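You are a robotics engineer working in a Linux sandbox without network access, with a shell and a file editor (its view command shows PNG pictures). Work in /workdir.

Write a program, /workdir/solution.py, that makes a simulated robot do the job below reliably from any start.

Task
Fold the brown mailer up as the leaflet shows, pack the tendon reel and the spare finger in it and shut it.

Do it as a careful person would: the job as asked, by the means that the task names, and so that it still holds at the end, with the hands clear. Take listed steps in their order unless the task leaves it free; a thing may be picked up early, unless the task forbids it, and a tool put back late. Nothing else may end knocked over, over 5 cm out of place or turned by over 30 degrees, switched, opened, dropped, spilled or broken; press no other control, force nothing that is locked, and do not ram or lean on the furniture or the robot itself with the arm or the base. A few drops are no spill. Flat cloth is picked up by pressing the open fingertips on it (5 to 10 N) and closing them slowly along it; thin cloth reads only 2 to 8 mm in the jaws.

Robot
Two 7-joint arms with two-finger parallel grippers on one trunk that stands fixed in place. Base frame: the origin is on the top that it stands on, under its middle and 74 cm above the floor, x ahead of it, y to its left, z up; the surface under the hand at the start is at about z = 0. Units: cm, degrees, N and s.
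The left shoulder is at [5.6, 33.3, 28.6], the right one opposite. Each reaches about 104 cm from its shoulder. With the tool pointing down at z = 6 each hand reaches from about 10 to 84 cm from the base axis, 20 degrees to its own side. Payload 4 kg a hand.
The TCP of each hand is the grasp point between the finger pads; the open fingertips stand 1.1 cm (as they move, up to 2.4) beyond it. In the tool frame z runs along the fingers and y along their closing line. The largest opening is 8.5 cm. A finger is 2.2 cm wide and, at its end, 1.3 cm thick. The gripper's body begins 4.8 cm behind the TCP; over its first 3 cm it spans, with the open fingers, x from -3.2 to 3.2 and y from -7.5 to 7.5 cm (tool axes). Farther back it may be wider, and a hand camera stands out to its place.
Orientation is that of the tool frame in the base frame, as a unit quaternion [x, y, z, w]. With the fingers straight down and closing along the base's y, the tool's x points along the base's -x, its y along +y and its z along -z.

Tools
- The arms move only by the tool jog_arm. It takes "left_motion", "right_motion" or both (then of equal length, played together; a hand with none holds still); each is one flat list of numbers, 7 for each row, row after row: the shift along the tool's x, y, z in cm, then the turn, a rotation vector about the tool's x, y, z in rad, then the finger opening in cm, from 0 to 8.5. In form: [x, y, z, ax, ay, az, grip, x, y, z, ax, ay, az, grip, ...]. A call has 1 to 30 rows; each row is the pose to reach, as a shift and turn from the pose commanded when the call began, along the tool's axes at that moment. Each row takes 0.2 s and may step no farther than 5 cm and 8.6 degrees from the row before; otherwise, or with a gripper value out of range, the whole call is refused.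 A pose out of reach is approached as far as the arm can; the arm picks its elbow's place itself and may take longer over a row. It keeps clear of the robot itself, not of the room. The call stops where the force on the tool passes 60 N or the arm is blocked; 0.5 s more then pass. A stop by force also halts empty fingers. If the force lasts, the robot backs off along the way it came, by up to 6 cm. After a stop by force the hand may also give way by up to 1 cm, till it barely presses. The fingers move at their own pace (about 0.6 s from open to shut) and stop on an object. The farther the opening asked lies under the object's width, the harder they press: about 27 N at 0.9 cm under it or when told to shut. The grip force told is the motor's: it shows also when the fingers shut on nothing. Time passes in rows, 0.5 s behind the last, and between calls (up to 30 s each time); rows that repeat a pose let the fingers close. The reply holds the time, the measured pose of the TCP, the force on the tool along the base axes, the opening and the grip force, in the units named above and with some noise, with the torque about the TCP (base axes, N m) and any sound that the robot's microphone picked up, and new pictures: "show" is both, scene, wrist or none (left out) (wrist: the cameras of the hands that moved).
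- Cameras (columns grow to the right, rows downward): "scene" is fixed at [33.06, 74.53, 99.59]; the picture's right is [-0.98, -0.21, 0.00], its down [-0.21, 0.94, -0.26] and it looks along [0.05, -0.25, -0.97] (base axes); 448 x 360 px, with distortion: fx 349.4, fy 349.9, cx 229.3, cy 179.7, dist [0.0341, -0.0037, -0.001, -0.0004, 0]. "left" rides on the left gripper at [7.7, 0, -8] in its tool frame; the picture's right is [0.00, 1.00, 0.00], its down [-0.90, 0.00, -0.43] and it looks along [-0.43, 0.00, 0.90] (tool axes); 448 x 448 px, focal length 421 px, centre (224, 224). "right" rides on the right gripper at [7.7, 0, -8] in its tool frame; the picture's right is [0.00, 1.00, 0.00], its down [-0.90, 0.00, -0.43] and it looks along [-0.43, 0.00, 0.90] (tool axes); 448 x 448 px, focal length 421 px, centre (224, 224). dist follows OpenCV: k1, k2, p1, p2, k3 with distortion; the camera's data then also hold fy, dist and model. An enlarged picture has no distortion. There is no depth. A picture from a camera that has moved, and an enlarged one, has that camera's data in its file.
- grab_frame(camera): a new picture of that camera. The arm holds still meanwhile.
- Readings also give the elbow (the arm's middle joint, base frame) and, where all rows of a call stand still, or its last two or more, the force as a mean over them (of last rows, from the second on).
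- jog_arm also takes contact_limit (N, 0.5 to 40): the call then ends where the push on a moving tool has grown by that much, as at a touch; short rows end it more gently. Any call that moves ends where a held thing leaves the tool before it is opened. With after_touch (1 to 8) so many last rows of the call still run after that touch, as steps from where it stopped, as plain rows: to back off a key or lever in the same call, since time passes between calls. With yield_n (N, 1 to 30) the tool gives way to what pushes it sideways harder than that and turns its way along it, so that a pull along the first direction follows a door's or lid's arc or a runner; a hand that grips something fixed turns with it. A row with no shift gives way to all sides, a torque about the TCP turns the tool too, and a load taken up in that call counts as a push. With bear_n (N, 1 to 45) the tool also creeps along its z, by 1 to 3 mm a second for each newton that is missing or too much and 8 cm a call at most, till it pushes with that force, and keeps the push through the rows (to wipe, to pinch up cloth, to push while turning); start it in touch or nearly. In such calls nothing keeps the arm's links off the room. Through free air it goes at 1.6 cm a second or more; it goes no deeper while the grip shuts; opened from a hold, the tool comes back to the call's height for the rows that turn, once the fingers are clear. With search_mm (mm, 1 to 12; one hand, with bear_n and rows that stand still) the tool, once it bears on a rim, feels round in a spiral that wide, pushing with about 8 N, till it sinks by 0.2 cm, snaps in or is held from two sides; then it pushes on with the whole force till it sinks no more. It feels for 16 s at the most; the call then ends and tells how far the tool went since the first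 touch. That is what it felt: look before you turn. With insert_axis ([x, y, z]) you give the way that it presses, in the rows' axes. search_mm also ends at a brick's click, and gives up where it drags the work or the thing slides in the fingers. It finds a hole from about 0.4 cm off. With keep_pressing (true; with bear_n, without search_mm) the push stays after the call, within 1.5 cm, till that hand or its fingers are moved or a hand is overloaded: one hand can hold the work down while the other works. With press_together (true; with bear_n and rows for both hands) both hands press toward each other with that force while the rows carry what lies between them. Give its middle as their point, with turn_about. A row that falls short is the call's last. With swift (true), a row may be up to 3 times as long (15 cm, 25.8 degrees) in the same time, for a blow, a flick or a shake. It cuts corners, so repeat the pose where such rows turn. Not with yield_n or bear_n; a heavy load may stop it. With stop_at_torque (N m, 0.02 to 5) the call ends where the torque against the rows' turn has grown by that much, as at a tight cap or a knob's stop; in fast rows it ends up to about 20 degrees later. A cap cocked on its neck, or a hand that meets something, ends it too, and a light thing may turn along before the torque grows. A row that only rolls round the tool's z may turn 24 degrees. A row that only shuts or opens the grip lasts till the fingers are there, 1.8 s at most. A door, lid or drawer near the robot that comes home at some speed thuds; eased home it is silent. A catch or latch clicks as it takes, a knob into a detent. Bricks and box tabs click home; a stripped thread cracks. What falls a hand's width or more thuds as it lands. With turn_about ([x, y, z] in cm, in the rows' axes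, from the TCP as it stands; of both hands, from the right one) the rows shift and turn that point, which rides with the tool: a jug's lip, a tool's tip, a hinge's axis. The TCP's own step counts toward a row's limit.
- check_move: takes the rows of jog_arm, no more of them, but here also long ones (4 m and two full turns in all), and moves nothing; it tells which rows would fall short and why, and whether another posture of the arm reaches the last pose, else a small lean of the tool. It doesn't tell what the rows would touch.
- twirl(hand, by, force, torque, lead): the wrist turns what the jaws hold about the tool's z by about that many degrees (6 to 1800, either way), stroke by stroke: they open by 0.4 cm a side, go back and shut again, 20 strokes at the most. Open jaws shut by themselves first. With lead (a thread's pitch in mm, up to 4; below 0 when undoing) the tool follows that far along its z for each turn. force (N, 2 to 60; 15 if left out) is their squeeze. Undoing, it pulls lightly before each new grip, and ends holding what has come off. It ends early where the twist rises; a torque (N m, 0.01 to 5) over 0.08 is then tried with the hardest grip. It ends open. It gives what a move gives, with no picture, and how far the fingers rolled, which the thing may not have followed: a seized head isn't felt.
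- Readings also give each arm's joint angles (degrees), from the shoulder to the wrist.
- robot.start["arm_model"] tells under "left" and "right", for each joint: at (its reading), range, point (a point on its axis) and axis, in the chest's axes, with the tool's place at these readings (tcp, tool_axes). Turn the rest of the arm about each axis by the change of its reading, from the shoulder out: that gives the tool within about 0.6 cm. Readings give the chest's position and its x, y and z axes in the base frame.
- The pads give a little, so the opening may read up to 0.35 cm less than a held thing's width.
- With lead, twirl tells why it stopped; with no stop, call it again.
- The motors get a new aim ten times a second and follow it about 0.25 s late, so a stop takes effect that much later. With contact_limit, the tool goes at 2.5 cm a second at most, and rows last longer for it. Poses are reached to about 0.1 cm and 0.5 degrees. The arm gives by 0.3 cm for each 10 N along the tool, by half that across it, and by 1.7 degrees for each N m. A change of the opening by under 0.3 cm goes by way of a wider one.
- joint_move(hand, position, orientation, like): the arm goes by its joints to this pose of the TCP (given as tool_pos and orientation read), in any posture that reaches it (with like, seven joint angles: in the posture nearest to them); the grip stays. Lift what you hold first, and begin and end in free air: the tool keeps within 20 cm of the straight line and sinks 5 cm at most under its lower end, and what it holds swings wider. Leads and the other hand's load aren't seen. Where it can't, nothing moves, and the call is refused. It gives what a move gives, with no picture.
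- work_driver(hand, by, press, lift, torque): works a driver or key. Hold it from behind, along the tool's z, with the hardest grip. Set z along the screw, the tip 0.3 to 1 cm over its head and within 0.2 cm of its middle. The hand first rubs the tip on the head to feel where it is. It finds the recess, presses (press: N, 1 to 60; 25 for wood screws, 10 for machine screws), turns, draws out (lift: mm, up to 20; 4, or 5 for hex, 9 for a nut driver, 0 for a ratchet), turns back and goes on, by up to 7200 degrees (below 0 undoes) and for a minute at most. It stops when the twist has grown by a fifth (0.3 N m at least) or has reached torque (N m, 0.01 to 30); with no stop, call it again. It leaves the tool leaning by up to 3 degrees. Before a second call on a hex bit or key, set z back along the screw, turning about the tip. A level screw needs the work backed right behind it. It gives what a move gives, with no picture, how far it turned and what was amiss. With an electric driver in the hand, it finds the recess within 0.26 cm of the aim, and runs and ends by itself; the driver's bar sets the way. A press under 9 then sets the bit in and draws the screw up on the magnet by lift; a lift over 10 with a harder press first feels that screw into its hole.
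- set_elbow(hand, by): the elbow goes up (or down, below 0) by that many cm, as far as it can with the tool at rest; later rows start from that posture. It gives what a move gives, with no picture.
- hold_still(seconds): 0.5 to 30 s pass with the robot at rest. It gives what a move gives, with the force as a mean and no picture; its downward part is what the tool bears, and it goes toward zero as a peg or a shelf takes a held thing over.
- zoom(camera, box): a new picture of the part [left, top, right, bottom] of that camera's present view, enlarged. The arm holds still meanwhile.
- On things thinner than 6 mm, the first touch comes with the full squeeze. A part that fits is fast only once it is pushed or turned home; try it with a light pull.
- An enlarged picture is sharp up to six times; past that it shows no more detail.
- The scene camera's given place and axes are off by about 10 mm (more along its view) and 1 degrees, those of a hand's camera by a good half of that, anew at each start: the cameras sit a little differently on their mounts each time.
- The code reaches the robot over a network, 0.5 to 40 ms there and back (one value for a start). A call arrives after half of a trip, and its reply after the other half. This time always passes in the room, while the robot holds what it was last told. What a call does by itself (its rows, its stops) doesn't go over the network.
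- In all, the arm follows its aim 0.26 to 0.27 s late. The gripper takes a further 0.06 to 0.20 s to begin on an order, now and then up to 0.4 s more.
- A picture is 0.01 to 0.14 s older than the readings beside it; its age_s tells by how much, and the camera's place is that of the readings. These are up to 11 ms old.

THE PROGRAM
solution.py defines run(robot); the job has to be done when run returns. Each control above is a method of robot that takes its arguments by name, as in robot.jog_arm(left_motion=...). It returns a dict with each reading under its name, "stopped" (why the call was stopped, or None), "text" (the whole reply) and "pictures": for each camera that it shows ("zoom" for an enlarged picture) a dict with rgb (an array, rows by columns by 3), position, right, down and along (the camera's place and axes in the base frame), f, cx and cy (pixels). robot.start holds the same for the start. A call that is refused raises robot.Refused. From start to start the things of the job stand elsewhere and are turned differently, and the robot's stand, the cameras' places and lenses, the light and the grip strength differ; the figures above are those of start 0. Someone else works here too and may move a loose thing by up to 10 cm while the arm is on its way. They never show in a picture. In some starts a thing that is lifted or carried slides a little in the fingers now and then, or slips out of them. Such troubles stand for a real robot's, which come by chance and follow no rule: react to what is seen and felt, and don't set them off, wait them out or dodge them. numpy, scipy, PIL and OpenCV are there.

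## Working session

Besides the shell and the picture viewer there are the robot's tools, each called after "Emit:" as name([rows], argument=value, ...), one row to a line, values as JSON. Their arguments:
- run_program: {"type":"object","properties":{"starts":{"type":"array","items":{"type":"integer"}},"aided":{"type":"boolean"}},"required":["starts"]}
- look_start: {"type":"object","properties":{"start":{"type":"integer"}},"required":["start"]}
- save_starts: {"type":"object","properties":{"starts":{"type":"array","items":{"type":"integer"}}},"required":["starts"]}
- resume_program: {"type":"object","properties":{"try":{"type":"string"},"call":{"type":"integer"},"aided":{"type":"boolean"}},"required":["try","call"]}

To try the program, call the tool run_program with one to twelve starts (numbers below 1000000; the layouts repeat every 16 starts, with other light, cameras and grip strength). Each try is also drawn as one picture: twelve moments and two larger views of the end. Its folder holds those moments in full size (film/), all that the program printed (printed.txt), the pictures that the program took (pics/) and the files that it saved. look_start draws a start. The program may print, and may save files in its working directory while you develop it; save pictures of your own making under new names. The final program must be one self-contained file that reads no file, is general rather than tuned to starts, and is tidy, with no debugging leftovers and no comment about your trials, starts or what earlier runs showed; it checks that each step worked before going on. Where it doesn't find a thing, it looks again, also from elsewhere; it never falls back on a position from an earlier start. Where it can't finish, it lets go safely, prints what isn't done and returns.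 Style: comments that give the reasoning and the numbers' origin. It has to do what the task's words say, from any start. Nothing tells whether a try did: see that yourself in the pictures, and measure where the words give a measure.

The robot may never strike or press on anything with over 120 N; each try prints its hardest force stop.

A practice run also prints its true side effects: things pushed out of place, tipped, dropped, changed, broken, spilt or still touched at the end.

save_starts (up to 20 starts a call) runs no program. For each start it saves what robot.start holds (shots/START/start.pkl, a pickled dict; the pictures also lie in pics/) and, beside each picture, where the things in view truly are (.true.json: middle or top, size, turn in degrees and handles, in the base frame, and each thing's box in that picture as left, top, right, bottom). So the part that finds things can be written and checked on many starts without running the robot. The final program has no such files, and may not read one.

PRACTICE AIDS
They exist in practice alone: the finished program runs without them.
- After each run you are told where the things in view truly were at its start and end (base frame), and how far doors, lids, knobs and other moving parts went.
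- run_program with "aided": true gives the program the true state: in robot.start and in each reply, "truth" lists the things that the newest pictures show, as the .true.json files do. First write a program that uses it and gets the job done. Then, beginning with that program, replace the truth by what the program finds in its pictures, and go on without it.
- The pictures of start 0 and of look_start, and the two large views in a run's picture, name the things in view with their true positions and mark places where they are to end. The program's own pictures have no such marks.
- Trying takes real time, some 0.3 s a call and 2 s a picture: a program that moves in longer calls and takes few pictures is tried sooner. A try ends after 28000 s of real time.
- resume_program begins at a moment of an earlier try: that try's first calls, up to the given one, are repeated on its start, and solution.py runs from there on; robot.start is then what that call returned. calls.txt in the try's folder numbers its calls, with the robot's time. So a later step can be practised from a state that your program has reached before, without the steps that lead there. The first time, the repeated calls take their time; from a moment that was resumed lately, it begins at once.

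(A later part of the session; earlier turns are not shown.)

```bash
cd /workdir; cat src/c_plan.py
```

```text
# ---------------------------------------------------------------------------- the room

Thing = namedtuple('Thing', 'site size')           # lying on the table: (x, y, yaw) and its box


def to_local(site, points):
    return (np.asarray(points, float) - [site[0], site[1], 0]) @ rot(Z, site[2])


class Table(namedtuple('Table', 'yaw low high')):
    """Its extent along its own axes; its +Y is towards the wall."""

    def depth(self, points):
        """How far inside its edge."""
        q = to_local((0, 0, self.yaw), points)[..., :2]
        return np.minimum(q - self.low, self.high - q).min(-1)


def box_distance(points, low, high):
    beyond = np.maximum(np.subtract(low, points), points - high)
    return norm(np.maximum(beyond, 0)) + np.minimum(beyond.max(-1), 0)


def rod_distance(points, a, b, radius):
    a, b = np.array(a, float), np.array(b, float)
    along = np.clip((points - a) @ (b - a) / ((b - a) @ (b - a)), 0, 1)
    return norm(points - a - along[..., None] * (b - a)) - radius


class Room:
    """Distance to everything that must not be touched, kept on a grid."""
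    CORNER, CELL, SHAPE = (-66, -105, 0), 1.5, (112, 141, 56)

    def __init__(self, table=None, leaflet=None):
        self.table, self.leaflet = table, leaflet
        slabs = [self.distances(self.cells(slice(k, k + 8))) for k in range(0, self.SHAPE[0], 8)]
        self.trunk, self.own, self.furniture = (np.concatenate(parts, dtype='f4') for parts in zip(*slabs))
        self.set_things([])

    def cells(self, along_x=slice(None), along_z=slice(None)):
        x, y, z = (corner + self.CELL * np.arange(size) for corner, size in zip(self.CORNER, self.SHAPE))
        return np.stack(np.meshgrid(x[along_x], y, z[along_z], indexing='ij'), -1)

    def level_cells(self):
        return self.cells(along_z=slice(1))[:, :, 0]

    def distances(self, p):
        """To the trunk, to the trunk and the arms' columns, and to the furniture."""
        table, leaflet = self.table, self.leaflet
        columns = [rod_distance(p, shoulder - 40 * Z, shoulder, 4.7) for shoulder in SHOULDER.values()]
        trunk = [np.maximum(norm(p[..., :2] + (1.5, 0)) - 4.6, p[..., 2] - 9),    # its foot,
                 box_distance(p, (-12, -3, 8), (8, 3, 13)),                       # its bracket
                 rod_distance(p, (-1, 0, 10), (-22, 0, 75), 3.5)]                 # and its pole
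        around = [np.full(p.shape[:-1], 99.)]
        if leaflet is not None:                                                   # an easel leaning back
            q = to_local(leaflet, p)
            around.append(np.maximum(box_distance(q, (-21.3, -9.8, -9), (21.3, 300, 27)),
                                     -(q[..., 1] + 9.8) * 0.87 + q[..., 2] * 0.49))
        if table is not None:
            # The wall is behind the table.  At either end, a counter of the usual size (90 cm high,
            # 62 deep) may stand against that wall, with jars on it a hand's length from its edge.
            q = to_local((0, 0, table.yaw), p) - [0, table.high[1], 0]
            q[..., 0] = np.maximum(q[..., 0] - table.high[0], table.low[0] - q[..., 0])
            around += [-q[..., 1], box_distance(q, (2.5, -63, -9), (300, 99, 16.5)), box_distance(q, (14, -60, -9), (300, 99, 38))]
        return [np.minimum.reduce(parts) for parts in (trunk, trunk + columns, around)]

    def set_floor(self, seen):
        """Beyond the table's edge the card may only go where the floor was seen: elsewhere another table may abut."""
        self.floor = seen
        barred = ndimage.binary_opening(~seen & (self.table.depth(self.level_cells()) < -3), np.ones((3, 3)))
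        gaps = ndimage.distance_transform_edt(~barred) - ndimage.distance_transform_edt(barred)
        self.beyond = np.repeat(self.CELL * gaps[..., None], self.SHAPE[2], -1).astype('f4')

    def set_things(self, things):
        self.around = self.furniture.copy()
        for thing in things:
            q = to_local(thing.site, self.cells(along_z=slice(12)))
            half = np.array(thing.size) / 2
            near = box_distance(q, -half * [1, 1, 9], half * [1, 1, 2])
            self.around[:, :, :12] = np.minimum(self.around[:, :, :12], near)
        self.grid = np.minimum(self.own, self.around)

    def gap(self, points, grid=None):
        """Interpolated between the cells; OpenCV does that for two axes many times faster than SciPy."""
        x, y, z = (np.clip((np.asarray(points)[..., k].astype('f4').ravel() - self.CORNER[k]) / self.CELL, 0, size - 1.05)
                   for k, size in enumerate(self.SHAPE))
        sheet, width = (self.grid if grid is None else grid).reshape(-1, self.SHAPE[2]), min(len(x), 4096)
        if not width:
            return np.zeros(np.shape(points)[:-1])
        columns, rows = (np.resize(part, (-(-len(x) // width), width)) for part in (z, y + np.floor(x) * self.SHAPE[1]))
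        near, far = (cv2.remap(sheet[skip:], columns, rows, cv2.INTER_LINEAR).ravel()[:len(x)] for skip in (0, self.SHAPE[1]))
        return (near + (far - near) * (x - np.floor(x))).reshape(np.shape(points)[:-1])

    def arm_gap(self, balls, first=0):
        """The two balls next to the shoulder are left out: they always overlap its own column."""
        keep = np.r_[first:len(BALLS) + 5, -3:0]
        return (self.gap(balls[..., keep, :]) - ARM_RADII[keep]).min(-1)


# ---------------------------------------------------------------------------- choosing strokes and sites

def placed(sites, poses):
    """Poses of the mailer frame in the base frame; arrays of sites and of poses broadcast."""
    sites = np.asarray(sites, float)
    turn = rot(Z, sites[..., 2])
    return Pose(apply(turn, poses.p) + sites * [1, 1, 0], turn @ poses.R, poses.grip)


def shifted(poses, by):
    return [pose._replace(p=pose.p + by) for pose in poses]


def picked(poses, *index):
    return Pose(*(part[index] for part in poses))


def comfort(room, hand, poses, spare=1.):
    """Least margin of each pose, to the joints' limits and (less some cm to spare) to the room."""
    ease = posture(hand, poses.p, poses.R)[2]
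    fine = ease > 0
    balls = arm_balls(hand, poses.p[fine], poses.R[fine], np.broadcast_to(poses.grip, ease.shape)[fine])[0]
    ease[fine] = np.minimum(ease[fine], room.arm_gap(balls) - spare)
    return ease


def margins(room, step, sites, worker, wanted=0.):
    """Margins of a step's strokes and of its holds at each site; over 3 cm is as good as any.

    Whatever has fallen below the wanted margin is not looked at any further.
    """
    strokes = np.tile(np.minimum(3 * step.stroke_room, step.limit[worker]), (len(sites), 1))
    for key in range(step.keys.p.shape[1]):
        i, j = np.nonzero(strokes > wanted)
        strokes[i, j] = np.minimum(strokes[i, j], comfort(room, worker, placed(sites[i], picked(step.keys, j, key))))
    if step.kind == 'wall':                                       # it begins at table height: best not at the table's edge
        beside = placed(sites[:, None], picked(step.keys, slice(None), 1))
        support = room.table.depth(beside.p + beside.R[..., 2] * 2.4)
        strokes = np.minimum(strokes, 0.4 + np.maximum(abs(support + 1) - 2.2, 0))
    if not step.may_hold:
        return strokes, np.full((len(sites), 1), 3.)
    holds = np.minimum(3 * step.hold_room, 3) * ((strokes > wanted) @ (2 * step.apart > wanted))
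    for poses in (step.hovers, step.hold_poses):
        i, j = np.nonzero(holds > wanted)
        poses = placed(sites[i], picked(poses, j))
        holds[i, j] = np.minimum(holds[i, j], comfort(room, OTHER[worker], poses))
    pressing = np.array([hold.kind in ('base', 'flap') for hold in step.holds])[j]
    holds[i, j] = np.minimum(holds[i, j], np.where(pressing, room.table.depth(poses.p + poses.R[..., 2] * 2) - 4.5, 3))
    return strokes, holds


def best_margin(room, step, sites, wanted):
    """For each site, the margin of the step's best pair of stroke and hold."""
    best = np.full(len(sites), -9.)
    for worker, k in itertools.product(HANDS, range(0, len(sites), 300)):
        strokes, holds = margins(room, step.prepare(), sites[k:k + 300], worker, wanted)
        for i in np.nonzero((strokes.max(1) > wanted) & (holds.max(1) > wanted))[0]:
            best[k + i] = max(best[k + i], np.minimum(np.minimum(strokes[i, :, None], holds[i]), 2 * step.apart).max())
    return best


Plan = namedtuple('Plan', 'margin worker number stroke hold')


def plans(room, step, site, held=None):
    """The ways to do a step where the mailer lies, best first; `held` is the (hand, hold) in use."""
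    @functools.cache
    def working(worker, i):
        poses = placed(site, stacked(step.strokes[i]))
        return comfort(room, worker, poses).min(), arm_balls(worker, *poses)[0][::4]

    options = []
    for worker in HANDS:
        (strokes,), (holds,) = margins(room, step.prepare(), site[None], worker)
        for i in np.nonzero(strokes > 0)[0]:
            strokes[i] = min(strokes[i], working(worker, i)[0])
        pairs = np.minimum(np.minimum(strokes[:, None], holds), 2 * step.apart)
        merit = pairs + 0.15 * (strokes[:, None] + holds + np.minimum(step.apart, 4)) - step.twist / 60
        merit -= 0.03 * lean_of(step.keys.R[:, 2, None])          # upright is surer
        for hand, number in step.tried:                           # what has failed is likely to fail again
            merit -= (hand == worker) * (0.3 + (np.arange(len(strokes))[:, None] == number))
        if step.may_hold:
            merit -= 0.01 * lean_of(step.hold_poses.R)
            merit += [held is not None and held[0] != worker and held[1] is hold for hold in step.holds]
        options += [(-merit[i, j], pairs[i, j], worker, i, j) for i, j in zip(*np.nonzero(pairs > 0))]
    for _, margin, worker, i, j in sorted(options)[:200]:
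        if step.may_hold:
            one, other = working(worker, i)[1], arm_balls(OTHER[worker], *placed(site, step.holds[j].pose))[0]
            links = slice(len(BALLS), None)
            if min(balls_gap(one, ARM_RADII, other[links], LINK_RADII).min(),
                   balls_gap(one[:, links], LINK_RADII, other, ARM_RADII).min()) < 2.5:
                continue
        yield Plan(margin, worker, i, step.strokes[i], step.holds[j])


class Slides:
    """All the sites that the card can be slid to without brushing anything, and the ways there."""
    CELL, TURN = 1.0, 5

    def __init__(self, room, site, folds, tight=False):
        self.room, reach = room, 47 if tight else 32
        rim = np.concatenate([on_panel(name, along_outline(panel.outline, 3), folds) for name, panel in PANELS.items()])
        self.rim = rim[np.unique((rim / 1.5).round(), axis=0, return_index=True)[1]]
        steps = np.arange(-reach, reach + 1) * self.CELL
        # A flat blank can only be drawn along under the fingertips, which does not turn it.
        turns = np.arange(0, 360, self.TURN) if 'front wall' in folds else [0]
        self.sites = site + np.stack(np.meshgrid(steps, steps, turns, indexing='ij'), -1)
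        self.start, self.pinched = np.array(site, float), 'front wall' in folds
        dots, unheld = raised_dots(folds), raised_dots(folds, set(PANELS) - {'front wall'})
        self.holds = [hold for hold in HOLDS if hold.kind in (('pinch',) if self.pinched else ('base', 'flap'))
                      and min(hand_gap(hold.pose._replace(grip=hold.hover.grip), dots, slice(2, None)),
                              hand_gap(hold.pose, unheld), hand_gap(hold.hover, dots)) > 0.4]
        # A flat flap fits under an arm's column, but is only taken there if it starts there or room is tight.
        flat = self.rim[:, 2] < 0.5
        tight = tight or (flat.any() and self.clearance(self.start, room.own, self.rim[flat]) < 0.15)
        parts = ((room.around, self.rim), (room.beyond, self.rim[self.rim[:, 2] < 3]),
                 (room.own, self.rim[~flat]), (room.trunk if tight else room.own, self.rim[flat]))
        self.tests = [(grid, rim, self.clearance(self.start, grid, rim) - 0.15) for grid, rim in parts if len(rim)]
        free = np.stack([self.is_clear(layer) for layer in np.moveaxis(self.sites, 2, 0)], -1)
        regions = ndimage.label(np.tile(free, 3), np.ones((3, 3, 3)))[0]      # three times round, as yaws wrap
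        free = (regions == regions[reach, reach, len(turns)]).reshape(*free.shape[:2], 3, -1).any(2) & free
        free[free] = self.can_hold(self.sites[free])
        index = np.arange(free.size).reshape(free.shape)
        links = []
        for move in itertools.product((-1, 0, 1), repeat=3):
            if move > (0, 0, 0) and abs(move[2]) < len(turns):
                neighbour = np.roll(index, move, (0, 1, 2))
                both = free & free.flat[neighbour]
                both[[0, -1]] = both[:, [0, -1]] = False
                cost = norm(np.multiply(move, (self.CELL, self.CELL, self.TURN * 0.2)))
                links.append((index[both], neighbour[both], np.full(both.sum(), cost)))
        a, b, cost = map(np.concatenate, zip(*links))
        self.cost, self.previous = dijkstra(sparse.csr_matrix((cost, (a, b)), shape=(free.size,) * 2), False,
                                            index[reach, reach, 0], return_predecessors=True)
        self.coarse = (index[2::3, 2::3, ::2] if len(turns) > 1 else index[::2, ::2]).ravel()
        self.sites = self.sites.reshape(-1, 3)

    def clearance(self, sites, grid=None, rim=None):
        return self.room.gap(to_world(sites[..., None, :], self.rim if rim is None else rim), grid).min(-1)

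    def is_clear(self, sites):
        """A card that starts close to something may take a while to get clear."""
        corners = to_world(sites[..., None, :], np.pad(PANELS['base'].outline, ((0, 0), (0, 1))))
        support = self.room.table.depth(corners)
        away = norm((sites - self.start)[..., :2]) + abs(wrap((sites - self.start)[..., 2])) * 0.2
        free = (support.mean(-1) > 4) | (away < 6)
        for grid, rim, at_start in self.tests:
            free[free] = self.clearance(sites[free], grid, rim) > np.minimum(at_start + 0.08 * away[free], 1.2)
        return free

    def hold_margin(self, hand, hold, sites):
        poses = placed(sites, hold.pose._replace(grip=np.full(len(sites), hold.pose.grip)))
        support = 9 if self.pinched else self.room.table.depth(poses.p + poses.R[..., 2] * 2) - 4.5
        return np.minimum(comfort(self.room, hand, poses), support)

    def can_hold(self, sites):
        found = site_distance(sites, self.start) < 0.1
        for hold, hand in itertools.product(sorted(self.holds, key=lambda hold: hold.pose.R[2, 2]), HANDS):
            if not found.all():
                found[~found] = self.hold_margin(hand, hold, sites[~found]) > 0.8
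        return found

    def route(self, goal):
        """Sites along the way to one of self.sites, with the grid's stairs cut off."""
        cells = [goal]
        while self.previous[cells[-1]] >= 0:
            cells.append(self.previous[cells[-1]])
        sites = self.sites[cells[::-1]]
        sites[:, 2] = np.unwrap(sites[:, 2], period=360)
        route, k = [sites[0]], 0
        while k < len(sites) - 1:
            for j in range(len(sites) - 1, k, -1):
                line = np.linspace(sites[k], sites[j], j - k + 1)[1:]
                if j == k + 1 or (self.is_clear(line).all() and self.can_hold(line).all()):
                    break
            route += list(np.linspace(sites[k], sites[j], 3 * (j - k) + 1)[1:])
            k = j
        return np.array(route)


def site_distance(a, b):
    """Five degrees count as much as a centimetre."""
    change = np.subtract(a, b)
    return np.hypot(norm(change[..., :2]), wrap(change[..., 2]) * 0.2)


def better_site(room, slides, steps, wanted, to_pick=()):
    """The index of the reachable site that suits the longest run of the coming steps, or None.

    The box keeps a hand's width from the points `to_pick`, if it can.
    """
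    cells = np.nonzero(np.isfinite(slides.cost))[0]
    cells = cells if len(cells) < 1500 else np.intersect1d(cells, slides.coarse)
    cells = cells[slides.clearance(slides.sites[cells]) > np.clip(slides.clearance(slides.start) - 0.15, 0.5, 1.2)]
    for site in steps[0].barred:
        cells = cells[site_distance(slides.sites[cells], site) > 7]
    for point in to_pick:
        roomy = norm(to_world(slides.sites[cells, None], slides.rim)[..., :2] - point[:2]).min(-1) > 10
        cells = cells[roomy] if roomy.sum() > 50 else cells
    least, runs = np.full(len(cells), 2.), []
    for step in steps:
        least = np.minimum(least, best_margin(room, step, slides.sites[cells], wanted))
        cells, least = cells[least > wanted], least[least > wanted]
        if not len(cells):
            break
        inland = np.minimum(room.table.depth(slides.sites[cells] * [1, 1, 0]), 10)   # a slip should leave it on the table
        order = np.argsort(slides.cost[cells] * 0.02 - least - 0.08 * inland)
        runs.append(cells[order[:45:3]])
        cells, least = cells[order[:1500]], least[order[:1500]]
    for count in range(len(runs), 0, -1):                         # so far the arms were looked at one by one
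        for cell in runs[count - 1]:
            found = (next(plans(room, step, slides.sites[cell]), None) for step in steps[:count])
            if all(plan and plan.margin > wanted for plan in found):
                return cell
    return None


# ---------------------------------------------------------------------------- ways through free air

def polar(hand, pose):
    """A pose as heading and distance from the arm's column, height, lean (2) and roll.

    The roll is counted as the last joint counts it, so that straight lines in these numbers
    never run through that joint's end.
    """
    offset, axis = pose.p - SHOULDER[hand], pose.R[:, 2]
    lean = lean_of(pose.R) * -axis[:2] / (norm(axis[:2]) + 1e-12)
    straight = leaned(pose.R, lean + 1e-12, -norm(lean))
    elbow, wrist, _ = posture(hand, pose.p, pose.R)
    joint = heading((wrist - elbow) @ pose.R)
    roll = joint + wrap(heading(straight[:, 0]) - heading(offset) - joint)
    return np.array([heading(offset), norm(offset[:2]), pose.p[2], *lean, roll])


def from_polar(hand, rows, grip):
    rows = np.asarray(rows, float)
    p = SHOULDER[hand] * [1, 1, 0] + rot(Z, rows[:, 0])[..., 0] * rows[:, 1:2] + rows[:, 2:3] * Z
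    lean = Rotation.from_rotvec(np.radians(np.stack([-rows[:, 4], rows[:, 3], 0 * rows[:, 0]], -1))).as_matrix()
    return Pose(p, lean @ upright(rows[:, 0] + rows[:, 5]), np.full(len(rows), grip))


POLAR_CM = np.array([0.75, 1, 1, 0.5, 0.5, 0.4])                 # what a unit of each is worth as a way


def polar_line(a, b):
    return np.linspace(a, b, int(norm((b - a) * POLAR_CM) / 1.5) + 2)[1:]


def air_route(room, hand, start, goal, other_balls, card_dots, load, over_table, random, until):
    """Poses from start to goal that keep clear of everything, or None.

    Tried in turn: straight, up and over, tucked in, and (until that processor time) two random trees grown
    towards each other.  `load` are balls (x, y, z, radius) in the tool frame.  Next to its ends a
    way need be no roomier than they are.
    """
    ends = np.array([polar(hand, start), polar(hand, goal)])
    load = np.reshape(load, (-1, 4))

    def gaps(rows):
        poses = from_polar(hand, rows, goal.grip)
        balls, ease = arm_balls(hand, *poses)
        found = [ease + 1.5, room.arm_gap(balls), balls_gap(balls, ARM_RADII, other_balls, ARM_RADII) - 0.5,
                 (balls[..., 2] - ARM_RADII).min(-1) - 0.5, [hand_gap(Pose(*pose), card_dots) for pose in zip(*poses)]]
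        if len(load):
            carried = poses.p[:, None] + load[:, :3] @ np.swapaxes(poses.R, -1, -2)
            found += [(room.gap(carried) - load[:, 3]).min(-1), balls_gap(carried, load[:, 3], other_balls, ARM_RADII),
                      balls_gap(carried, load[:, 3], card_dots, np.zeros(len(card_dots)))]
        if over_table:
            found.append(room.table.depth(poses.p) - 2.5)
        return np.transpose(found)

    at_ends = gaps(ends)
    if at_ends[1, 2] < -0.5:                                      # the other arm is where this one is to go
        return None

    def free_run(a, b):
        """The rows from a towards b, as far as they are free."""
        rows = polar_line(a, b)
        away = norm((rows[:, None] - ends) * POLAR_CM)
        wanted = np.minimum((at_ends + 0.05 * away[..., None]).min(1), 1.6) - 0.15
        return rows[np.logical_and.accumulate((gaps(rows) >= wanted).all(1))]

    def is_free(a, b):
        return len(free_run(a, b)) == len(polar_line(a, b))

    def grown():
        trees = [[[end]] for end in ends]                         # each node is its way from the root
        for k in itertools.takewhile(lambda _: time.process_time() < until, range(300)):
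            aim = ends[random.integers(2)] + (random.normal(size=6) * [30, 12, 6, 16, 16, 50] + [0, 0, 14, 0, 0, 0]) * random.random()
            met = []
            for tree in trees[::(-1) ** k]:
                way = min(tree, key=lambda way: norm((way[-1] - aim) * POLAR_CM))
                run = free_run(way[-1], aim)
                if not len(run):
                    break
                tree.append(way + [run[-1]])
                met.append(tree[-1])
                if len(met) == 2 and np.allclose(run[-1], aim):
                    there, back = met[::(-1) ** k]
                    return there + back[-2::-1]
                aim = run[-1]
        return None

    simple = [ends] + [[ends[0], *(np.r_[end[:2], max(end[2], height), end[3:]] for end in ends), ends[1]]
                       for height in (ends[:, 2].max() + 3, 20, 28, 36)]
    simple += [[ends[0], np.r_[ends[0, :2], 38, ends[0, 3:]], *((end[0], distance, 38, 0, 0, roll) for end in ends),
                np.r_[ends[1, :2], 38, ends[1, 3:]], ends[1]] for distance, roll in ((28, 90), (28, -90), (21, 90), (21, -90))]
    corners = next((way for way in map(np.array, simple) if all(map(is_free, way, way[1:]))), None)
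    corners = grown() if corners is None else corners
    if corners is None:
        return None
    rows, k = [], 0
    while k < len(corners) - 1:                                   # leave out the corners that are not needed
        j = next(j for j in range(len(corners) - 1, k, -1) if j == k + 1 or is_free(corners[k], corners[j]))
        rows, k = rows + list(polar_line(corners[k], corners[j])), j
    return [Pose(*pose) for pose in zip(*from_polar(hand, rows, goal.grip))]


def resting_poses(room, hand, near, avoid):
    """High, upright poses for an idle hand that keep clear of these arm balls, nearest first."""
    now, headings = polar(hand, near), np.arange(-150, 151, 12)
    tucked = from_polar(hand, list(itertools.product(headings, (16, 22, 30), [38], [0], [0], (-90, 0, 90))), near.grip)
    walled = headings[comfort(room, hand, tucked).reshape(len(headings), -1).max(1) < 0]
    headings = [aim for aim in headings if not ((walled - now[0]) * (walled - aim) < 0).any()]
    rows = np.array(list(itertools.product(headings, (30, 38, 46, 54), (27, 34), [0], [0], (-90, 0, 90))))
    poses = from_polar(hand, rows, near.grip)
    balls = arm_balls(hand, *poses)[0]
    margin = np.minimum(comfort(room, hand, poses), balls_gap(balls[:, None], ARM_RADII, avoid, ARM_RADII).min(1) / 2.5)
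    cost = norm((rows - now) * POLAR_CM) - 12 * np.minimum(margin, 4) + 25 * (rows[:, 0] * SIGN[hand] > 100)   # beyond the trunk's pole
    return [Pose(*(part[k] for part in poses)) for k in np.argsort(cost) if margin[k] > np.clip(margin.max() - 0.2, 0.3, 1.5)]
```

```bash
cd /workdir; sed -n 1,300p src/g_job.py
```

```text
# ---------------------------------------------------------------------------- holding and sliding the card

class Holding(Looking):
    def __init__(self, robot):
        super().__init__(robot)
        self.folds = {}                   # the angles that the steps so far were meant to leave
        self.anchor = None                # the holder's pose and the site when it first touched
        self.false_alarms = 0

    def moved_meanwhile(self, hands=HANDS):
        """Whether a glance before touching the card called for a proper look, which is then done."""
        if self.false_alarms or not self.card_has_moved(hands):
            self.false_alarms = 0
            return False
        before = self.site
        self.find_card()
        self.false_alarms = site_distance(self.site, before) < 1.5
        return True

    def take_hold(self, hand, hold, force):
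        arms = self.arms
        pose = placed(self.site, hold.pose)
        if hold.kind in ('pinch', 'lid'):
            astride = backed_off(placed(self.site, hold.hover), -7)
            if arms.move(hand, [astride], contact_limit=5):
                raise Trouble('a finger met the edge that it was to pass')
            arms.move(hand, [pose._replace(grip=3.5)] + [pose] * 5)
            self.anchor, self.held = (pose, self.site), (hand, hold)
            if not 0.08 < arms.pose(hand).grip < 0.7:
                raise Trouble('the jaws did not shut on the card')
            if hold.kind == 'pinch':
                self.seen = {**self.seen, 'front wall': 90}
        else:
            arms.move(hand, [pose._replace(p=pose.p + Z * 0.7)], stride=1.5)
            if not arms.touch(hand, -1.3 * Z, 2.5):
                raise Trouble('nothing to hold down where the card should be')
            self.anchor, self.held, self.seen = (arms.pose(hand), self.site), (hand, hold), {**self.seen, 'base': 0}
            arms.keep_pressing(hand, force)
            self.even_out(hand, force)
        self.follow_holder()

    def even_out(self, hand, force):
        """The arm twists under load: share the push between both tips and take out any drag."""
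        arms = self.arms
        for _ in range(3):
            pose, push, aim = arms.pose(hand), arms.force(hand), arms.aim[hand]
            tip = pose.p + pose.R[:, 2] * tip_z(pose.grip)
            axis = unit(np.cross(pose.R[:, 1], Z))
            torque = (arms.torque(hand) - np.cross(tip - pose.p, push)) @ axis
            if abs(torque) < 0.8 * force and norm(push[:2]) < 0.15 * force:
                break
            turn = rot(axis, torque * 0.02)                       # the wrist gives 0.017 degrees per N cm
            evened = Pose(tip + turn @ (aim.p - tip) + push * [1, 1, 0] / 35, turn @ aim.R, aim.grip)
            arms.keep_pressing(hand, force, evened)

    def follow_holder(self):
        """The card goes with the fingers that hold it, which give a little under load."""
        (then, site), now = self.anchor, self.arms.pose(self.held[0])
        turn = wrap(heading(now.R @ then.R.T @ X))
        tips = [pose.p + pose.R[:, 2] * tip_z(now.grip) for pose in (then, now)]
        centre = tips[1] + rot(Z, turn) @ (site * [1, 1, 0] - tips[0])
        self.site = np.array([*centre[:2], site[2] + turn])

    def let_go(self):
        if not self.held:
            return
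        arms, (hand, hold) = self.arms, self.held
        arms.settle(hand)
        if hold.kind in ('pinch', 'lid'):
            arms.move(hand, [arms.aim[hand]._replace(grip=3.5)] * 3 + [backed_off(placed(self.site, hold.hover), -7)] * 2)
            if hold.kind == 'pinch' and not locked(self.seen):
                self.seen = {**self.seen, 'front wall': 73}       # it springs back until a side holds it
        else:
            arms.bear(hand, [arms.aim[hand]] * 6, 2.5)            # ease off first, or the card is flicked along
            self.follow_holder()
            arms.shift(hand, Z * 1.5, stride=0.5)
        self.held = None
        arms.move(hand, [placed(self.site, hold.hover)], stride=2)

    def slide(self, slides, goal):
        """Draw the card to another site, taking a new hold wherever the last one runs out."""
        arms, route, holds, k = self.arms, slides.route(goal), slides.holds, 0
        poses = placed(route[:, None], stacked([hold.pose for hold in holds]))
        margin = {hand: np.transpose([slides.hold_margin(hand, hold, route) for hold in holds]) for hand in HANDS}
        # Where one hold has to take over from another, a narrower margin will do for a moment.
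        allowance = np.clip(0.8 - np.hstack(list(margin.values())).max(1, keepdims=True), 0, 1)
        while k < len(route) - 1:
            options = []
            for hand in HANDS:
                least = np.minimum.accumulate((margin[hand] + allowance)[k:])
                options += [(run - 1, min(least[run - 1, j], 3) - holds[j].pose.R[2, 2] * 4, hand, j)
                            for j, run in enumerate((least > 0.1).sum(0)) if run > 1]
            if not options:
                raise Trouble('no hand can slide the card any further')
            run, _, hand, j = max(options)
            self.let_go()
            way = [Pose(poses.p[i, j], poses.R[i, j], OPEN) for i in range(k, k + run + 1)]
            if not self.travel(hand, placed(self.site, holds[j].hover), then=way):
                raise Trouble('no free way to the card')
            if k == 0 and self.moved_meanwhile([hand]):
                raise Trouble('the card has been moved')
            self.take_hold(hand, holds[j], 8)
            # Aim at the planned sites, whatever the hold has done to the card.
            aim = arms.aim[hand]
            grasp = Pose(to_local(self.site, aim.p), rot(Z, -self.site[2]) @ aim.R, aim.grip)
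            rows = [placed(site, grasp) for site in route[k + run:k:-3][::-1]]
            if slides.pinched:
                arms.move(hand, [row._replace(p=row.p + Z * 0.1) for row in rows] + rows[-1:])
            else:
                arms.bear(hand, [aim._replace(p=row.p) for row in rows], 8, stride=0.5)
            self.follow_holder()
            self.let_go()
            k += run


# ---------------------------------------------------------------------------- bending

class Bending(Holding):
    def press_edge(self, hand, beside, out, push):
        """Slide a fingertip along the table until it presses on the card's edge.

        The card is 2.4 mm thick and the arm finds its aim to 1 mm, so the tip's height is set by
        force: it bears lightly on the table, where the arm gives 1 cm for 33 N.
        """
        arms = self.arms
        arms.move(hand, [beside._replace(p=beside.p + Z * 0.6)], stride=1.5)
        if not arms.touch(hand, -1.0 * Z, 2.5):                   # beyond the table's edge: go by the known height
            overhangs = self.room.table.depth(beside.p + beside.R[:, 2] * 2.4) < -3
            arms.move(hand, shifted([beside], Z * (-0.3 if overhangs else 0.03)))
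            arms.bear(hand, [arms.aim[hand]] * 14, push, -out)
            return True
        table = arms.pose(hand).p[2]
        lightly = min(0.5 * push, 4)
        arms.shift(hand, Z * (arms.force(hand)[2] - lightly) / 33)
        arms.shift(hand, -out * 0.8, stride=0.4)
        for attempt in range(6):
            force, above = arms.force(hand), arms.pose(hand).p[2] - table
            if above > CARD / 2:
                return False
            # More than this, and the push might all be the table's friction.
            if attempt and 0.8 < force[2] < push and force @ out > max(0.6 * force[2] + 0.3 * push, 0.7 * push):
                return True
            rise = (force[2] - lightly) / 33 - max(above, 0) * (force[2] < 0.8)
            arms.bear(hand, [arms.aim[hand]._replace(p=arms.aim[hand].p + Z * rise)] * 10, push, -out)
        return True

    def start_flap(self, hand, lift, beside):
        """Lift a flat flap by its edge until it stays a little above the table.

        Returns where the tool met the edge, or None if the edge slipped off.
        """
        arms, turn = self.arms, rot(Z, self.site[2])
        out = turn @ lift.out
        pressing = self.press_edge(hand, beside, out, lift.push)
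        felt, edge, carried = arms.pose(hand), arms.aim[hand], False
        if pressing:
            give = lift.push / 22                                 # arm and card give 1 cm for 22 N
            arc = [edge._replace(p=edge.p + out * give + turn @ swung(
                       lift, {name: share * angle for name, angle in lift.top.items()}, give))
                   for share in np.r_[np.arange(0.04, 0.6, 0.05), 0.7, 0.85, 1, 1, 1]]
            if lift.panel != 'tuck flap':
                arms.bear(hand, arc, lift.push, -out)
            else:                                                 # a constant push would buckle the lid
                arms.move(hand, arc)
            carried = norm(arms.force(hand)) > 2
            arms.move(hand, [*arc[-4:-8:-1], arc[-7]._replace(p=arc[-7].p + out * (give + 2.2))])
        arms.move(hand, [beside._replace(p=felt.p + out * 1.8 + Z * 0.7)])
        arms.settle(hand)
        return felt.p if carried else None

    def wall_path(self, step, hand, path):
        """Start a wall that lies flat, and return the rest of its stroke from where the edge is felt."""
        arms, lift, front = self.arms, LIFTS[step.subject], step.subject == 'front wall'
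        out, offset = rot(Z, self.site[2]) @ lift.out, 0
        if not is_begun(lift, step.before):
            # The lid may be up even though it slipped off, and then the finger would pass under it.
            felts = (self.start_flap(hand, lift, path[1]) for _ in range(4 if front else 1))
            felt = next((felt for felt in felts if felt is not None), None)
            if felt is None:
                raise Trouble('the edge slipped off the finger')
            offset = felt - path[2].p
        elif front or swung(lift, {**step.before, 'base': 0})[2] > 5.5:
            return path[4:]
        # Take the edge anew, now well up on the finger.
        path[7] = path[7]._replace(p=path[7].p + out * 0.3)
        arms.move(hand, shifted(path[4:8], offset), stride=2.5)
        arms.bear(hand, [arms.aim[hand]] * 9, 0.7 * lift.push, -out)
        return shifted(path[8:], offset + out * ((arms.aim[hand].p - path[7].p - offset) @ out + 0.3))

    def raise_side(self, step, hand, path):
        """The holder tilts the card about the far side's crease meanwhile."""
        arms, holder = self.arms, OTHER[hand]
        out, level = rot(Z, self.site[2]) @ X * SIGN[step.subject], arms.aim[holder]
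        tilt = self.site * [1, 1, 0] - out * HALF_X, rot(np.cross(out, Z), SIDE_TILT)
        path, offset = [swivelled(pose, *tilt) for pose in path], 0
        arms.move(holder, [swivelled(level, *tilt)] * 2, swing=1)
        arms.move(hand, [path[1]], stride=1.5)
        if side_point(step.subject, self.seen)[1] < 1.2:          # still flat: feel for its edge
            arms.bear(hand, [arms.aim[hand]] * 12, 3.5, -out)
            offset = out * np.clip((arms.aim[hand].p - path[2].p) @ out + 0.2, -1, 1)
        stopped = arms.move(hand, shifted(path[3:], offset))
        arms.move(holder, [level] * 2, swing=1)
        return stopped

    def roll_side(self, hand, path):
        """If the tab has not clicked, take the side higher up and drag it down again while the jaws shut."""
        arms, clicks, bottom = self.arms, self.arms.clicks, path[-5]
        again = [(0, 1.1)] * 4 + [(1, 1.1), (2.2, 1.1), (2.2, 1.1)] + [(2.2 - 0.2 * k, max(0.9 - 0.15 * k, 0)) for k in range(12)]
        stopped = arms.move(hand, path[2:-4])
        for _ in range(3):
            if not stopped and arms.clicks == clicks:
                stopped = arms.move(hand, [Pose(bottom.p + Z * up, bottom.R, grip) for up, grip in again])
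        return stopped or arms.move(hand, path[-4:])

    def bend(self, step, plan):
        arms, hand = self.arms, plan.worker
        path = [placed(self.site, pose) for pose in plan.stroke]
        if step.kind == 'wall':
            path = self.wall_path(step, hand, path)
        elif step.kind != 'side' and arms.move(hand, [path[1]], contact_limit=5):
            raise Trouble('a finger met the card too early')
        step.stroked = True
        if step.kind == 'wall':
            stopped = arms.move(hand, path)
        elif step.kind == 'side':
            stopped = self.raise_side(step, hand, path)
        elif step.kind == 'roll':
            stopped = self.roll_side(hand, path)
        elif step.kind == 'square':
            arms.touch(hand, -1.7 * Z, 3)
            arms.bear(hand, shifted([path[2]] * 4 + path[3:-2] + [path[-3]] * 3, arms.aim[hand].p - path[2].p), 10)
            stopped = arms.move(hand, path[-2:], stride=0.5)
        elif step.kind == 'seat':
            arms.touch(hand, -1.4 * Z, 3)
            arms.bear(hand, [arms.aim[hand]] * 14, min(15 + 8 * len(step.tried), 45))
            stopped = arms.move(hand, path[3:], stride=0.5)
        elif step.kind == 'upright':
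            # Near 150 degrees the ears come up against the sides; from there on it takes force and time.
            lowest = np.argmin([pose.p[2] for pose in path])
            arms.move(hand, path[2:lowest])
            arms.bear(hand, [arms.aim[hand]] * 60, 35)
            stopped = arms.move(hand, path[lowest:])
        else:
            stopped = arms.move(hand, path[2:])
        self.seen = {**self.seen, **{name: angle for name, angle in step.bent.items() if angle != step.before.get(name)}}
        if self.held:
            self.follow_holder()
        if stopped:
            raise Trouble(stopped)


# ---------------------------------------------------------------------------- packing

class Packing(Bending):
    def __init__(self, robot):
        super().__init__(robot)
        self.carried = None               # (item, hand, the pose that it was picked up in)
        self.left_at = None               # where an item last left the jaws
        self.packed = []

    def picks(self, item, hand, strokes, card_dots):
        """For each stroke, the best pose to pick an item up in and its margin."""
        sites, found = self.lying[item] + np.outer(item.yaws, Z), []
        self.mind(set(self.lying) - {item})
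        for *_, pose in strokes:
            poses = placed(sites, Pose(pose.p - (*item.place, OVER_FLOOR), pose.R, np.full(len(sites), min(pose.grip + 3.2, OPEN))))
            margin = np.minimum(*(comfort(self.room, hand, poses._replace(p=poses.p + Z * up), 0) for up in (0, 9))) + 0.7
            goal, merit = polar(hand, placed(self.site, pose))[5], np.full(len(sites), -99.)
            for k in np.nonzero(margin > 0)[0]:
                above = [picked(poses, k)._replace(p=poses.p[k] + Z * up) for up in (0, 3, 6, 9)]
                margin[k] = min(margin[k], *(2 * hand_gap(pose, card_dots) - 0.8 for pose in above))
                merit[k] = min(margin[k], 2.5) - abs(polar(hand, above[0])[5] - goal) / 200
            found.append((picked(poses, merit.argmax()), margin[merit.argmax()]))
        self.mind(self.lying)
        return found

    def is_holding(self, item, hand):
        return abs(self.arms.pose(hand).grip - item.size[1]) < 0.65

    def pick(self, item, hand, stroke):
        """Look once more from just above, since the item may have been moved; then take it and lift it."""
        arms = self.arms
        for _ in range(5):
            before, [(pose, margin)] = self.lying[item], self.picks(item, hand, [stroke], self.card_dots())
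            if margin < 0 or not self.travel(hand, pose._replace(p=pose.p + Z * 9), then=[pose]):
                raise Trouble(f'the {hand} hand cannot get at the {item.name}')
            site, match = find_item([self.view(hand)], item, self.room.table, before)
            self.note(item, site) if match > 0.7 else self.locate(item)
            [(pose, margin)] = self.picks(item, hand, [stroke], self.card_dots())
            if margin > 0 and norm(pose.p + Z * 9 - arms.pose(hand).p) < 2 and norm(rotvec(pose.R.T @ arms.pose(hand).R)) < 0.2:
                break
        else:
            raise Trouble(f'the {item.name} keeps being moved')
        arms.move(hand, shifted([pose], Z * 9) + shifted([pose], Z * 3))
        if arms.move(hand, [pose], contact_limit=4):
            raise Trouble(f'a finger came down on the {item.name}')
        arms.grip(hand, item.size[1] - SQUEEZE)
        if not self.is_holding(item, hand):
```

```bash
cd /workdir; sed -n 300,605p src/g_job.py
```

```text
        if not self.is_holding(item, hand):
            raise Trouble(f'the jaws missed the {item.name}')
        half = np.array(item.size) / 2
        balls = to_world(self.lying[item], np.linspace(half[1] - half[0], half[0] - half[1], 5)[:, None] * X + half[2] * Z)
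        arms.loads[hand] = np.column_stack([(balls - pose.p) @ pose.R, np.full(5, half[1] + 0.4)])
        self.carried = item, hand, arms.aim[hand]
        self.note(item, None)
        if arms.shift(hand, Z * 4, stride=1) or not self.is_holding(item, hand):
            raise Trouble(f'the {item.name} slipped out')

    def set_down(self, pose):
        """Lower what is carried to a pose, then on until it or the hand touches, and let go."""
        arms, (item, hand, _) = self.arms, self.carried
        if arms.move(hand, [pose._replace(grip=item.size[1] - SQUEEZE)], contact_limit=4) and arms.pose(hand).p[2] > pose.p[2] + 1.2:
            arms.shift(hand, Z * 3)
            raise Trouble(f'the {item.name} met something on its way down')
        if not self.is_holding(item, hand):
            raise Trouble(f'the {item.name} slipped out')
        arms.touch(hand, Z * (pose.p[2] - OVER_FLOOR - 0.2 - arms.pose(hand).p[2]), 1.5)
        arms.loads, self.carried, self.left_at = {}, None, arms.pose(hand).p
        arms.shift(hand, Z * 0.1)
        arms.grip(hand, item.size[1] + 0.8)
        arms.shift(hand, Z * 10, stride=2)

    def nudge(self, item):
        """With the shut fingers, push an item that the jaws cannot get round 4 cm further into the open."""
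        site, dots, options = self.lying[item], self.card_dots(), []
        card = to_world(self.site, np.concatenate([on_panel(name, DOTS[name], self.seen) for name in PANELS]))
        self.mind(set(self.lying) - {item})
        for hand, yaw, camera, lean in itertools.product(HANDS, item.yaws, range(0, 360, 30), (0, 10, 20, 40)):
            way = rot(Z, site[2] + yaw) @ Y
            R, end = leaned(upright(site[2] + yaw + camera), way, lean), site * [1, 1, 0] + way * 4
            path = [Pose(end - way * (item.size[1] / 2 + behind) + Z * height - R[:, 2] * tip_z(0), R, 0)
                    for behind, height in ((6.5, 9), (6.5, 0.9), (PAD_X, 0.9), (2, 9))]
            margin = min(comfort(self.room, hand, stacked(path), 0).min() + 0.7, *(hand_gap(pose, dots) for pose in path))
            openness = min(self.room.gap(end[None] + Z * 8)[0], self.room.table.depth(end) + 2.5, norm((card - end)[:, :2]).min())
            options += [(openness + min(margin, 1), hand, path, end)] * int(margin > 0.3)
        self.mind(self.lying)
        for _, hand, path, end in sorted(options, key=lambda option: -option[0])[:3]:
            if self.travel(hand, path[0], then=path):
                all(not self.arms.move(hand, [pose], contact_limit=6) for pose in path[1:3])
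                self.arms.move(hand, path[3:], stride=2)
                return self.locate(item, end + site * Z)
        raise Trouble(f'no hand can get at the {item.name}')

    def set_aside(self, item, swept):
        """Take an item to a free spot of the table, well away from these points."""
        strokes = pack_step(item, {}).prepare().strokes
        options = [(min(margin, 2.5) - lean_of(pose.R) / 50, hand, k) for hand in HANDS
                   for k, (pose, margin) in enumerate(self.picks(item, hand, strokes, self.card_dots())) if margin > 0.1]
        if not options:
            return self.nudge(item)
        _, hand, k = max(options)
        stroke = strokes[k]
        self.pick(item, hand, stroke)
        spots = level_grid((15, 0), 75, 3).reshape(-1, 3)
        spots = spots[(self.room.table.depth(spots) > 7) & (self.room.gap(spots + Z) > 7)]
        sites = np.concatenate([spots + Z * yaw for yaw in range(0, 360, 45)])
        poses = placed(sites, Pose(stroke[-1].p - (*item.place, 0), stroke[-1].R, np.full(len(sites), item.size[1] - SQUEEZE)))
        away = spatial.KDTree(swept[:, :2]).query(sites[:, :2])[0]
        merit = (np.interp(away, [0, 9, 22], [0, 60, 73]) + np.interp(comfort(self.room, hand, poses), [0, 0.7, 2], [-99, 0, 15])
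                 + np.minimum(self.room.table.depth(poses.p), 12) - 0.15 * norm(poses.p - self.arms.pose(hand).p)
                 + np.minimum(poses.p[:, 0], 15) + np.minimum(norm((sites - SHOULDER[OTHER[hand]])[:, :2]), 30))   # not behind the trunk, nor under the other arm
        for k in np.argsort(-merit)[:40:8]:
            pose = picked(poses, k)
            if self.travel(hand, pose._replace(p=pose.p + Z * 7), then=[pose]):
                self.set_down(pose)
                return self.locate(item, self.left_at)
        raise Trouble(f'no free way to set the {item.name} aside')

    def pack(self, step, plan):
        item, hand = step.subject, plan.worker
        self.pick(item, hand, plan.stroke)
        for _ in range(3):
            path = [placed(self.site, pose._replace(grip=item.size[1] - SQUEEZE)) for pose in plan.stroke]
            if not self.travel(hand, path[0], then=path):
                raise Trouble('no free way to the box')
            if not self.moved_meanwhile([hand]):
                break
        self.set_down(path[-1])

    def is_packed(self, item):
        """Look into the box.  If the item is not there, it is looked for on the table."""
        views = []
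        for _ in range(2):
            spot = to_world(self.site, (*item.place, 1.7))
            views += self.look_at_spot(spot, 30, views, 2.5)
            site, match = find_item(views[-1:], item, None, spot) if views else (spot, 0)
            if match > 0.55 and (abs(to_local(self.site, site * [1, 1, 0]))[:2] < (HALF_X - 2, HALF_Y - 0.5)).all():
                return True
        return False


# ---------------------------------------------------------------------------- the job

class Job(Packing):
    def slides(self, tight):
        """Until the front wall stands, the card is as good as flat."""
        return Slides(self.room, self.site, self.folds and {**self.seen, 'base': 0, 'front wall': 88}, tight)

    def in_the_way(self, slides, cell):
        """The points that the card sweeps on its way to a site, and the items near them."""
        swept = to_world(slides.route(cell)[:, None], slides.rim).reshape(-1, 3)
        return swept, [item for item, site in self.lying.items() if norm((swept - site)[:, :2]).min() < 13]

    def clear_the_way(self, steps, wanted):
        """Set aside the items that keep the card from a site for the first of these steps.  Returns those."""
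        self.arms.refresh()
        self.mind([])
        slides = self.slides(tight=True)
        cell = better_site(self.room, slides, steps, wanted)
        swept, items = (None, []) if cell is None else self.in_the_way(slides, cell)
        self.mind(self.lying)
        for item in items:
            self.set_aside(item, swept)
        return items

    def make_room(self, steps):
        """In tight quarters: look further, move the items, and at last make do with a narrow margin."""
        for these, wanted in ((steps, 0.9), (steps[:1], 0.25)):
            if self.reposition(these, wanted, True) or (self.lying and self.clear_the_way(these, wanted) and self.reposition(these, wanted, True)):
                return
        if steps[0].kind == 'pack':
            self.set_aside(steps[0].subject, self.card_dots())    # to where it is easier to pick up
        steps[0].barred.clear()

    def reposition(self, steps, wanted=0.9, tight=False):
        """Slide the card to a site that suits these steps, if there is one."""
        self.arms.refresh()
        slides = self.slides(tight)
        self.rate_picks(steps, raised_dots({}))
        cell = better_site(self.room, slides, steps, wanted, self.lying.values() if steps[0].kind == 'pack' else ())
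        if cell is not None and slides.cost[cell] > 0:
            for item in self.in_the_way(slides, cell)[1]:
                before = self.lying[item]
                self.locate(item, insist=False)                   # the card itself may hide it
                if norm((self.lying[item] - before)[:2]) > 1:
                    raise Trouble(f'the {item.name} has been moved')
            self.slide(slides, cell)
            self.find_card()
        return cell is not None

    def rate_picks(self, steps, card_dots):
        """A way to set an item in the box is only as good as the pick that it needs."""
        for step in steps:
            if step.kind == 'pack':
                step.limit = {hand: np.minimum([3 * margin for _, margin in self.picks(step.subject, hand, step.prepare().strokes, card_dots)], 3)
                              for hand in HANDS}

    def choose(self, steps):
        """The ways to do the first of these steps, after sliding the card if it has none where it lies."""
        step = steps[0]
        if step.kind != 'pack':                                   # until then the items are in the way of some sites
            steps = list(itertools.takewhile(lambda later: later.kind != 'pack', steps))

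        def options():
            self.rate_picks([step], self.card_dots())
            return list(itertools.islice(plans(self.room, step, self.site, self.held), 0, 24, 6))

        found = [] if any(site_distance(self.site, site) < 3 for site in step.barred) else options()
        if found and found[0].margin >= 0.8:
            return found
        self.let_go()
        if not (self.reposition(steps) or found):
            self.make_room(steps)
        return options()

    def get_ready(self, plan):
        """Bring both hands to the start of a plan, if there is a way, without a new hold being taken yet."""
        holder, start = OTHER[plan.worker], placed(self.site, plan.stroke[0])
        if self.held and self.held[0] == holder and self.held[1] is plan.hold and self.try_flights([(plan.worker, start)]):
            return True
        self.let_go()
        if plan.hold is None:
            return self.travel(plan.worker, start, then=[placed(self.site, pose) for pose in plan.stroke])
        return self.meet({plan.worker: start, holder: placed(self.site, plan.hold.hover)})

    def attempt(self, steps):
        """One try at the first of these steps.  Returns whether the hands got as far as doing it."""
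        self.pondering_since = None
        for item in LOOKS:
            if item not in self.lying and item not in self.packed:
                self.locate(item, self.left_at)
        step, options = steps[0], self.choose(steps)
        if step.kind == 'pack' and options:
            self.let_go()
            step.tried.append((options[0].worker, options[0].number))
            if len(step.tried) % 3 == 0:
                step.barred.append(self.site)
            self.pack(step, options[0])
            return True
        plan = next(filter(self.get_ready, options), None)
        if plan is None:
            step.barred.append(self.site)
            raise Trouble('no free way to the card' if options else 'no place where the hands can do it')
        if not self.held and self.moved_meanwhile(HANDS if plan.hold else [plan.worker]):
            return False
        step.tried.append((plan.worker, plan.number))
        if plan.hold and not self.held:
            self.take_hold(OTHER[plan.worker], plan.hold, 25 if plan.hold.kind == 'rim' else 36)
        self.bend(step, plan)
        return True

    def worked(self, step, clicked):
        """Look at what a try has done."""
        if step.kind == 'pack':
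            if step.subject not in self.lying and self.is_packed(step.subject):
                self.packed.append(step.subject)
                return True
            self.find_card()
            self.locate(step.subject, self.lying.get(step.subject, self.left_at))
            return False
        if self.held and self.held[1].kind != 'pinch':            # that one serves for many steps, and hides little
            self.let_go()
        self.find_card(step)
        unheard = step.kind in ('roll', 'seat') and not clicked and len(step.tried) < 4
        return step.is_done(self.seen) and not unheard

    def back_off(self):
        """After a mishap: put down what is carried and take both hands off the card."""
        arms = self.arms
        for hand in HANDS:
            arms.settle(hand, True)
        if self.carried:
            item, hand, taken = self.carried
            self.left_at = arms.pose(hand).p
            if self.is_holding(item, hand) and self.travel(hand, taken._replace(p=taken.p + Z * 6)):
                self.set_down(taken._replace(p=taken.p + Z * OVER_FLOOR))
                self.note(item, self.left_at * [1, 1, 0])
            arms.loads, self.carried = {}, None
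        for hand in HANDS:
            if arms.pose(hand).p[2] < 24 and not (self.held and self.held[0] == hand):
                arms.grip(hand, min(arms.pose(hand).grip + 3.5, OPEN))
                arms.move(hand, [backed_off(arms.aim[hand], 7)], stride=1.5)
        self.let_go()

    def recover(self):
        self.pondering_since = None
        for _ in range(2):
            with contextlib.suppress(Trouble):
                return self.back_off()

    def judge(self, step, clicked):
        """A mishap on the way to a look is no reason to give up yet."""
        for _ in range(2):
            try:
                return self.worked(step, clicked)
            except Trouble:
                self.recover()
        return self.worked(step, clicked)

    def mend(self, step):
        """One try at putting right what a step depends on; it may work without."""
        def as_seen(*names):
            return {**step.before, **{name: round(self.seen[name]) for name in names if name in self.seen}}

        def try_once(helper):
            with contextlib.suppress(Trouble):
                self.do([helper, step], 1)

        if step.kind == 'upright' and not can_take_lid(self.seen):
            try_once(wall_step('back wall', as_seen(*step.touched)))
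        if step.kind in ('side', 'roll') and not locked(self.seen) and self.seen['back wall'] < SQUARE:
            try_once(square_step(as_seen('back wall', 'left back ear', 'right back ear', *step.touched)))
        if step.kind == 'roll' and self.seen[f'{step.subject} outer wall'] < 20 and self.seen[f'{step.subject} inner wall'] < 14:
            try_once(side_step(step.subject, 'side', step.before))

    def do(self, steps, tries=10):
        """Try the first of these steps until it is seen to have worked."""
        step, clicks = steps[0], self.arms.clicks
        for count in range(tries):
            if tries > 1:
                self.mend(step)
            # These strokes depend on the shape that a try, or the step before, has left.
            if (step.kind == 'upright' or (count and step.kind in ('wall', 'ear', 'roll', 'seat', 'shut'))
                    or (step.kind == 'roll' and self.seen[f'{step.subject} outer wall'] < 37)):
                step = step.again(self.seen)
            step.stroked = False
            try:
                if not self.attempt([step, *steps[1:]]):
                    continue
                why = 'it did not stay'
            except Trouble as trouble:
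                why = str(trouble)
                self.recover()
            if self.judge(step, self.arms.clicks > clicks):
                self.folds = step.after
                return
            print(f'Trying again to {step.title}: {why}.')
        raise Trouble('it failed time and again')


def run(robot):
    job, steps = Job(robot), leaflet_steps()
    try:
        job.survey()
        while steps:
            job.do(steps)
            steps.pop(0)
        job.rise()
        print('The mailer is folded, packed and shut.')
    except Trouble as trouble:
        print(f'Giving up: {trouble}. Not done:', '; '.join(step.title for step in steps) or 'taking the hands away')
        job.recover()
        with contextlib.suppress(Trouble):
            job.rise()
```

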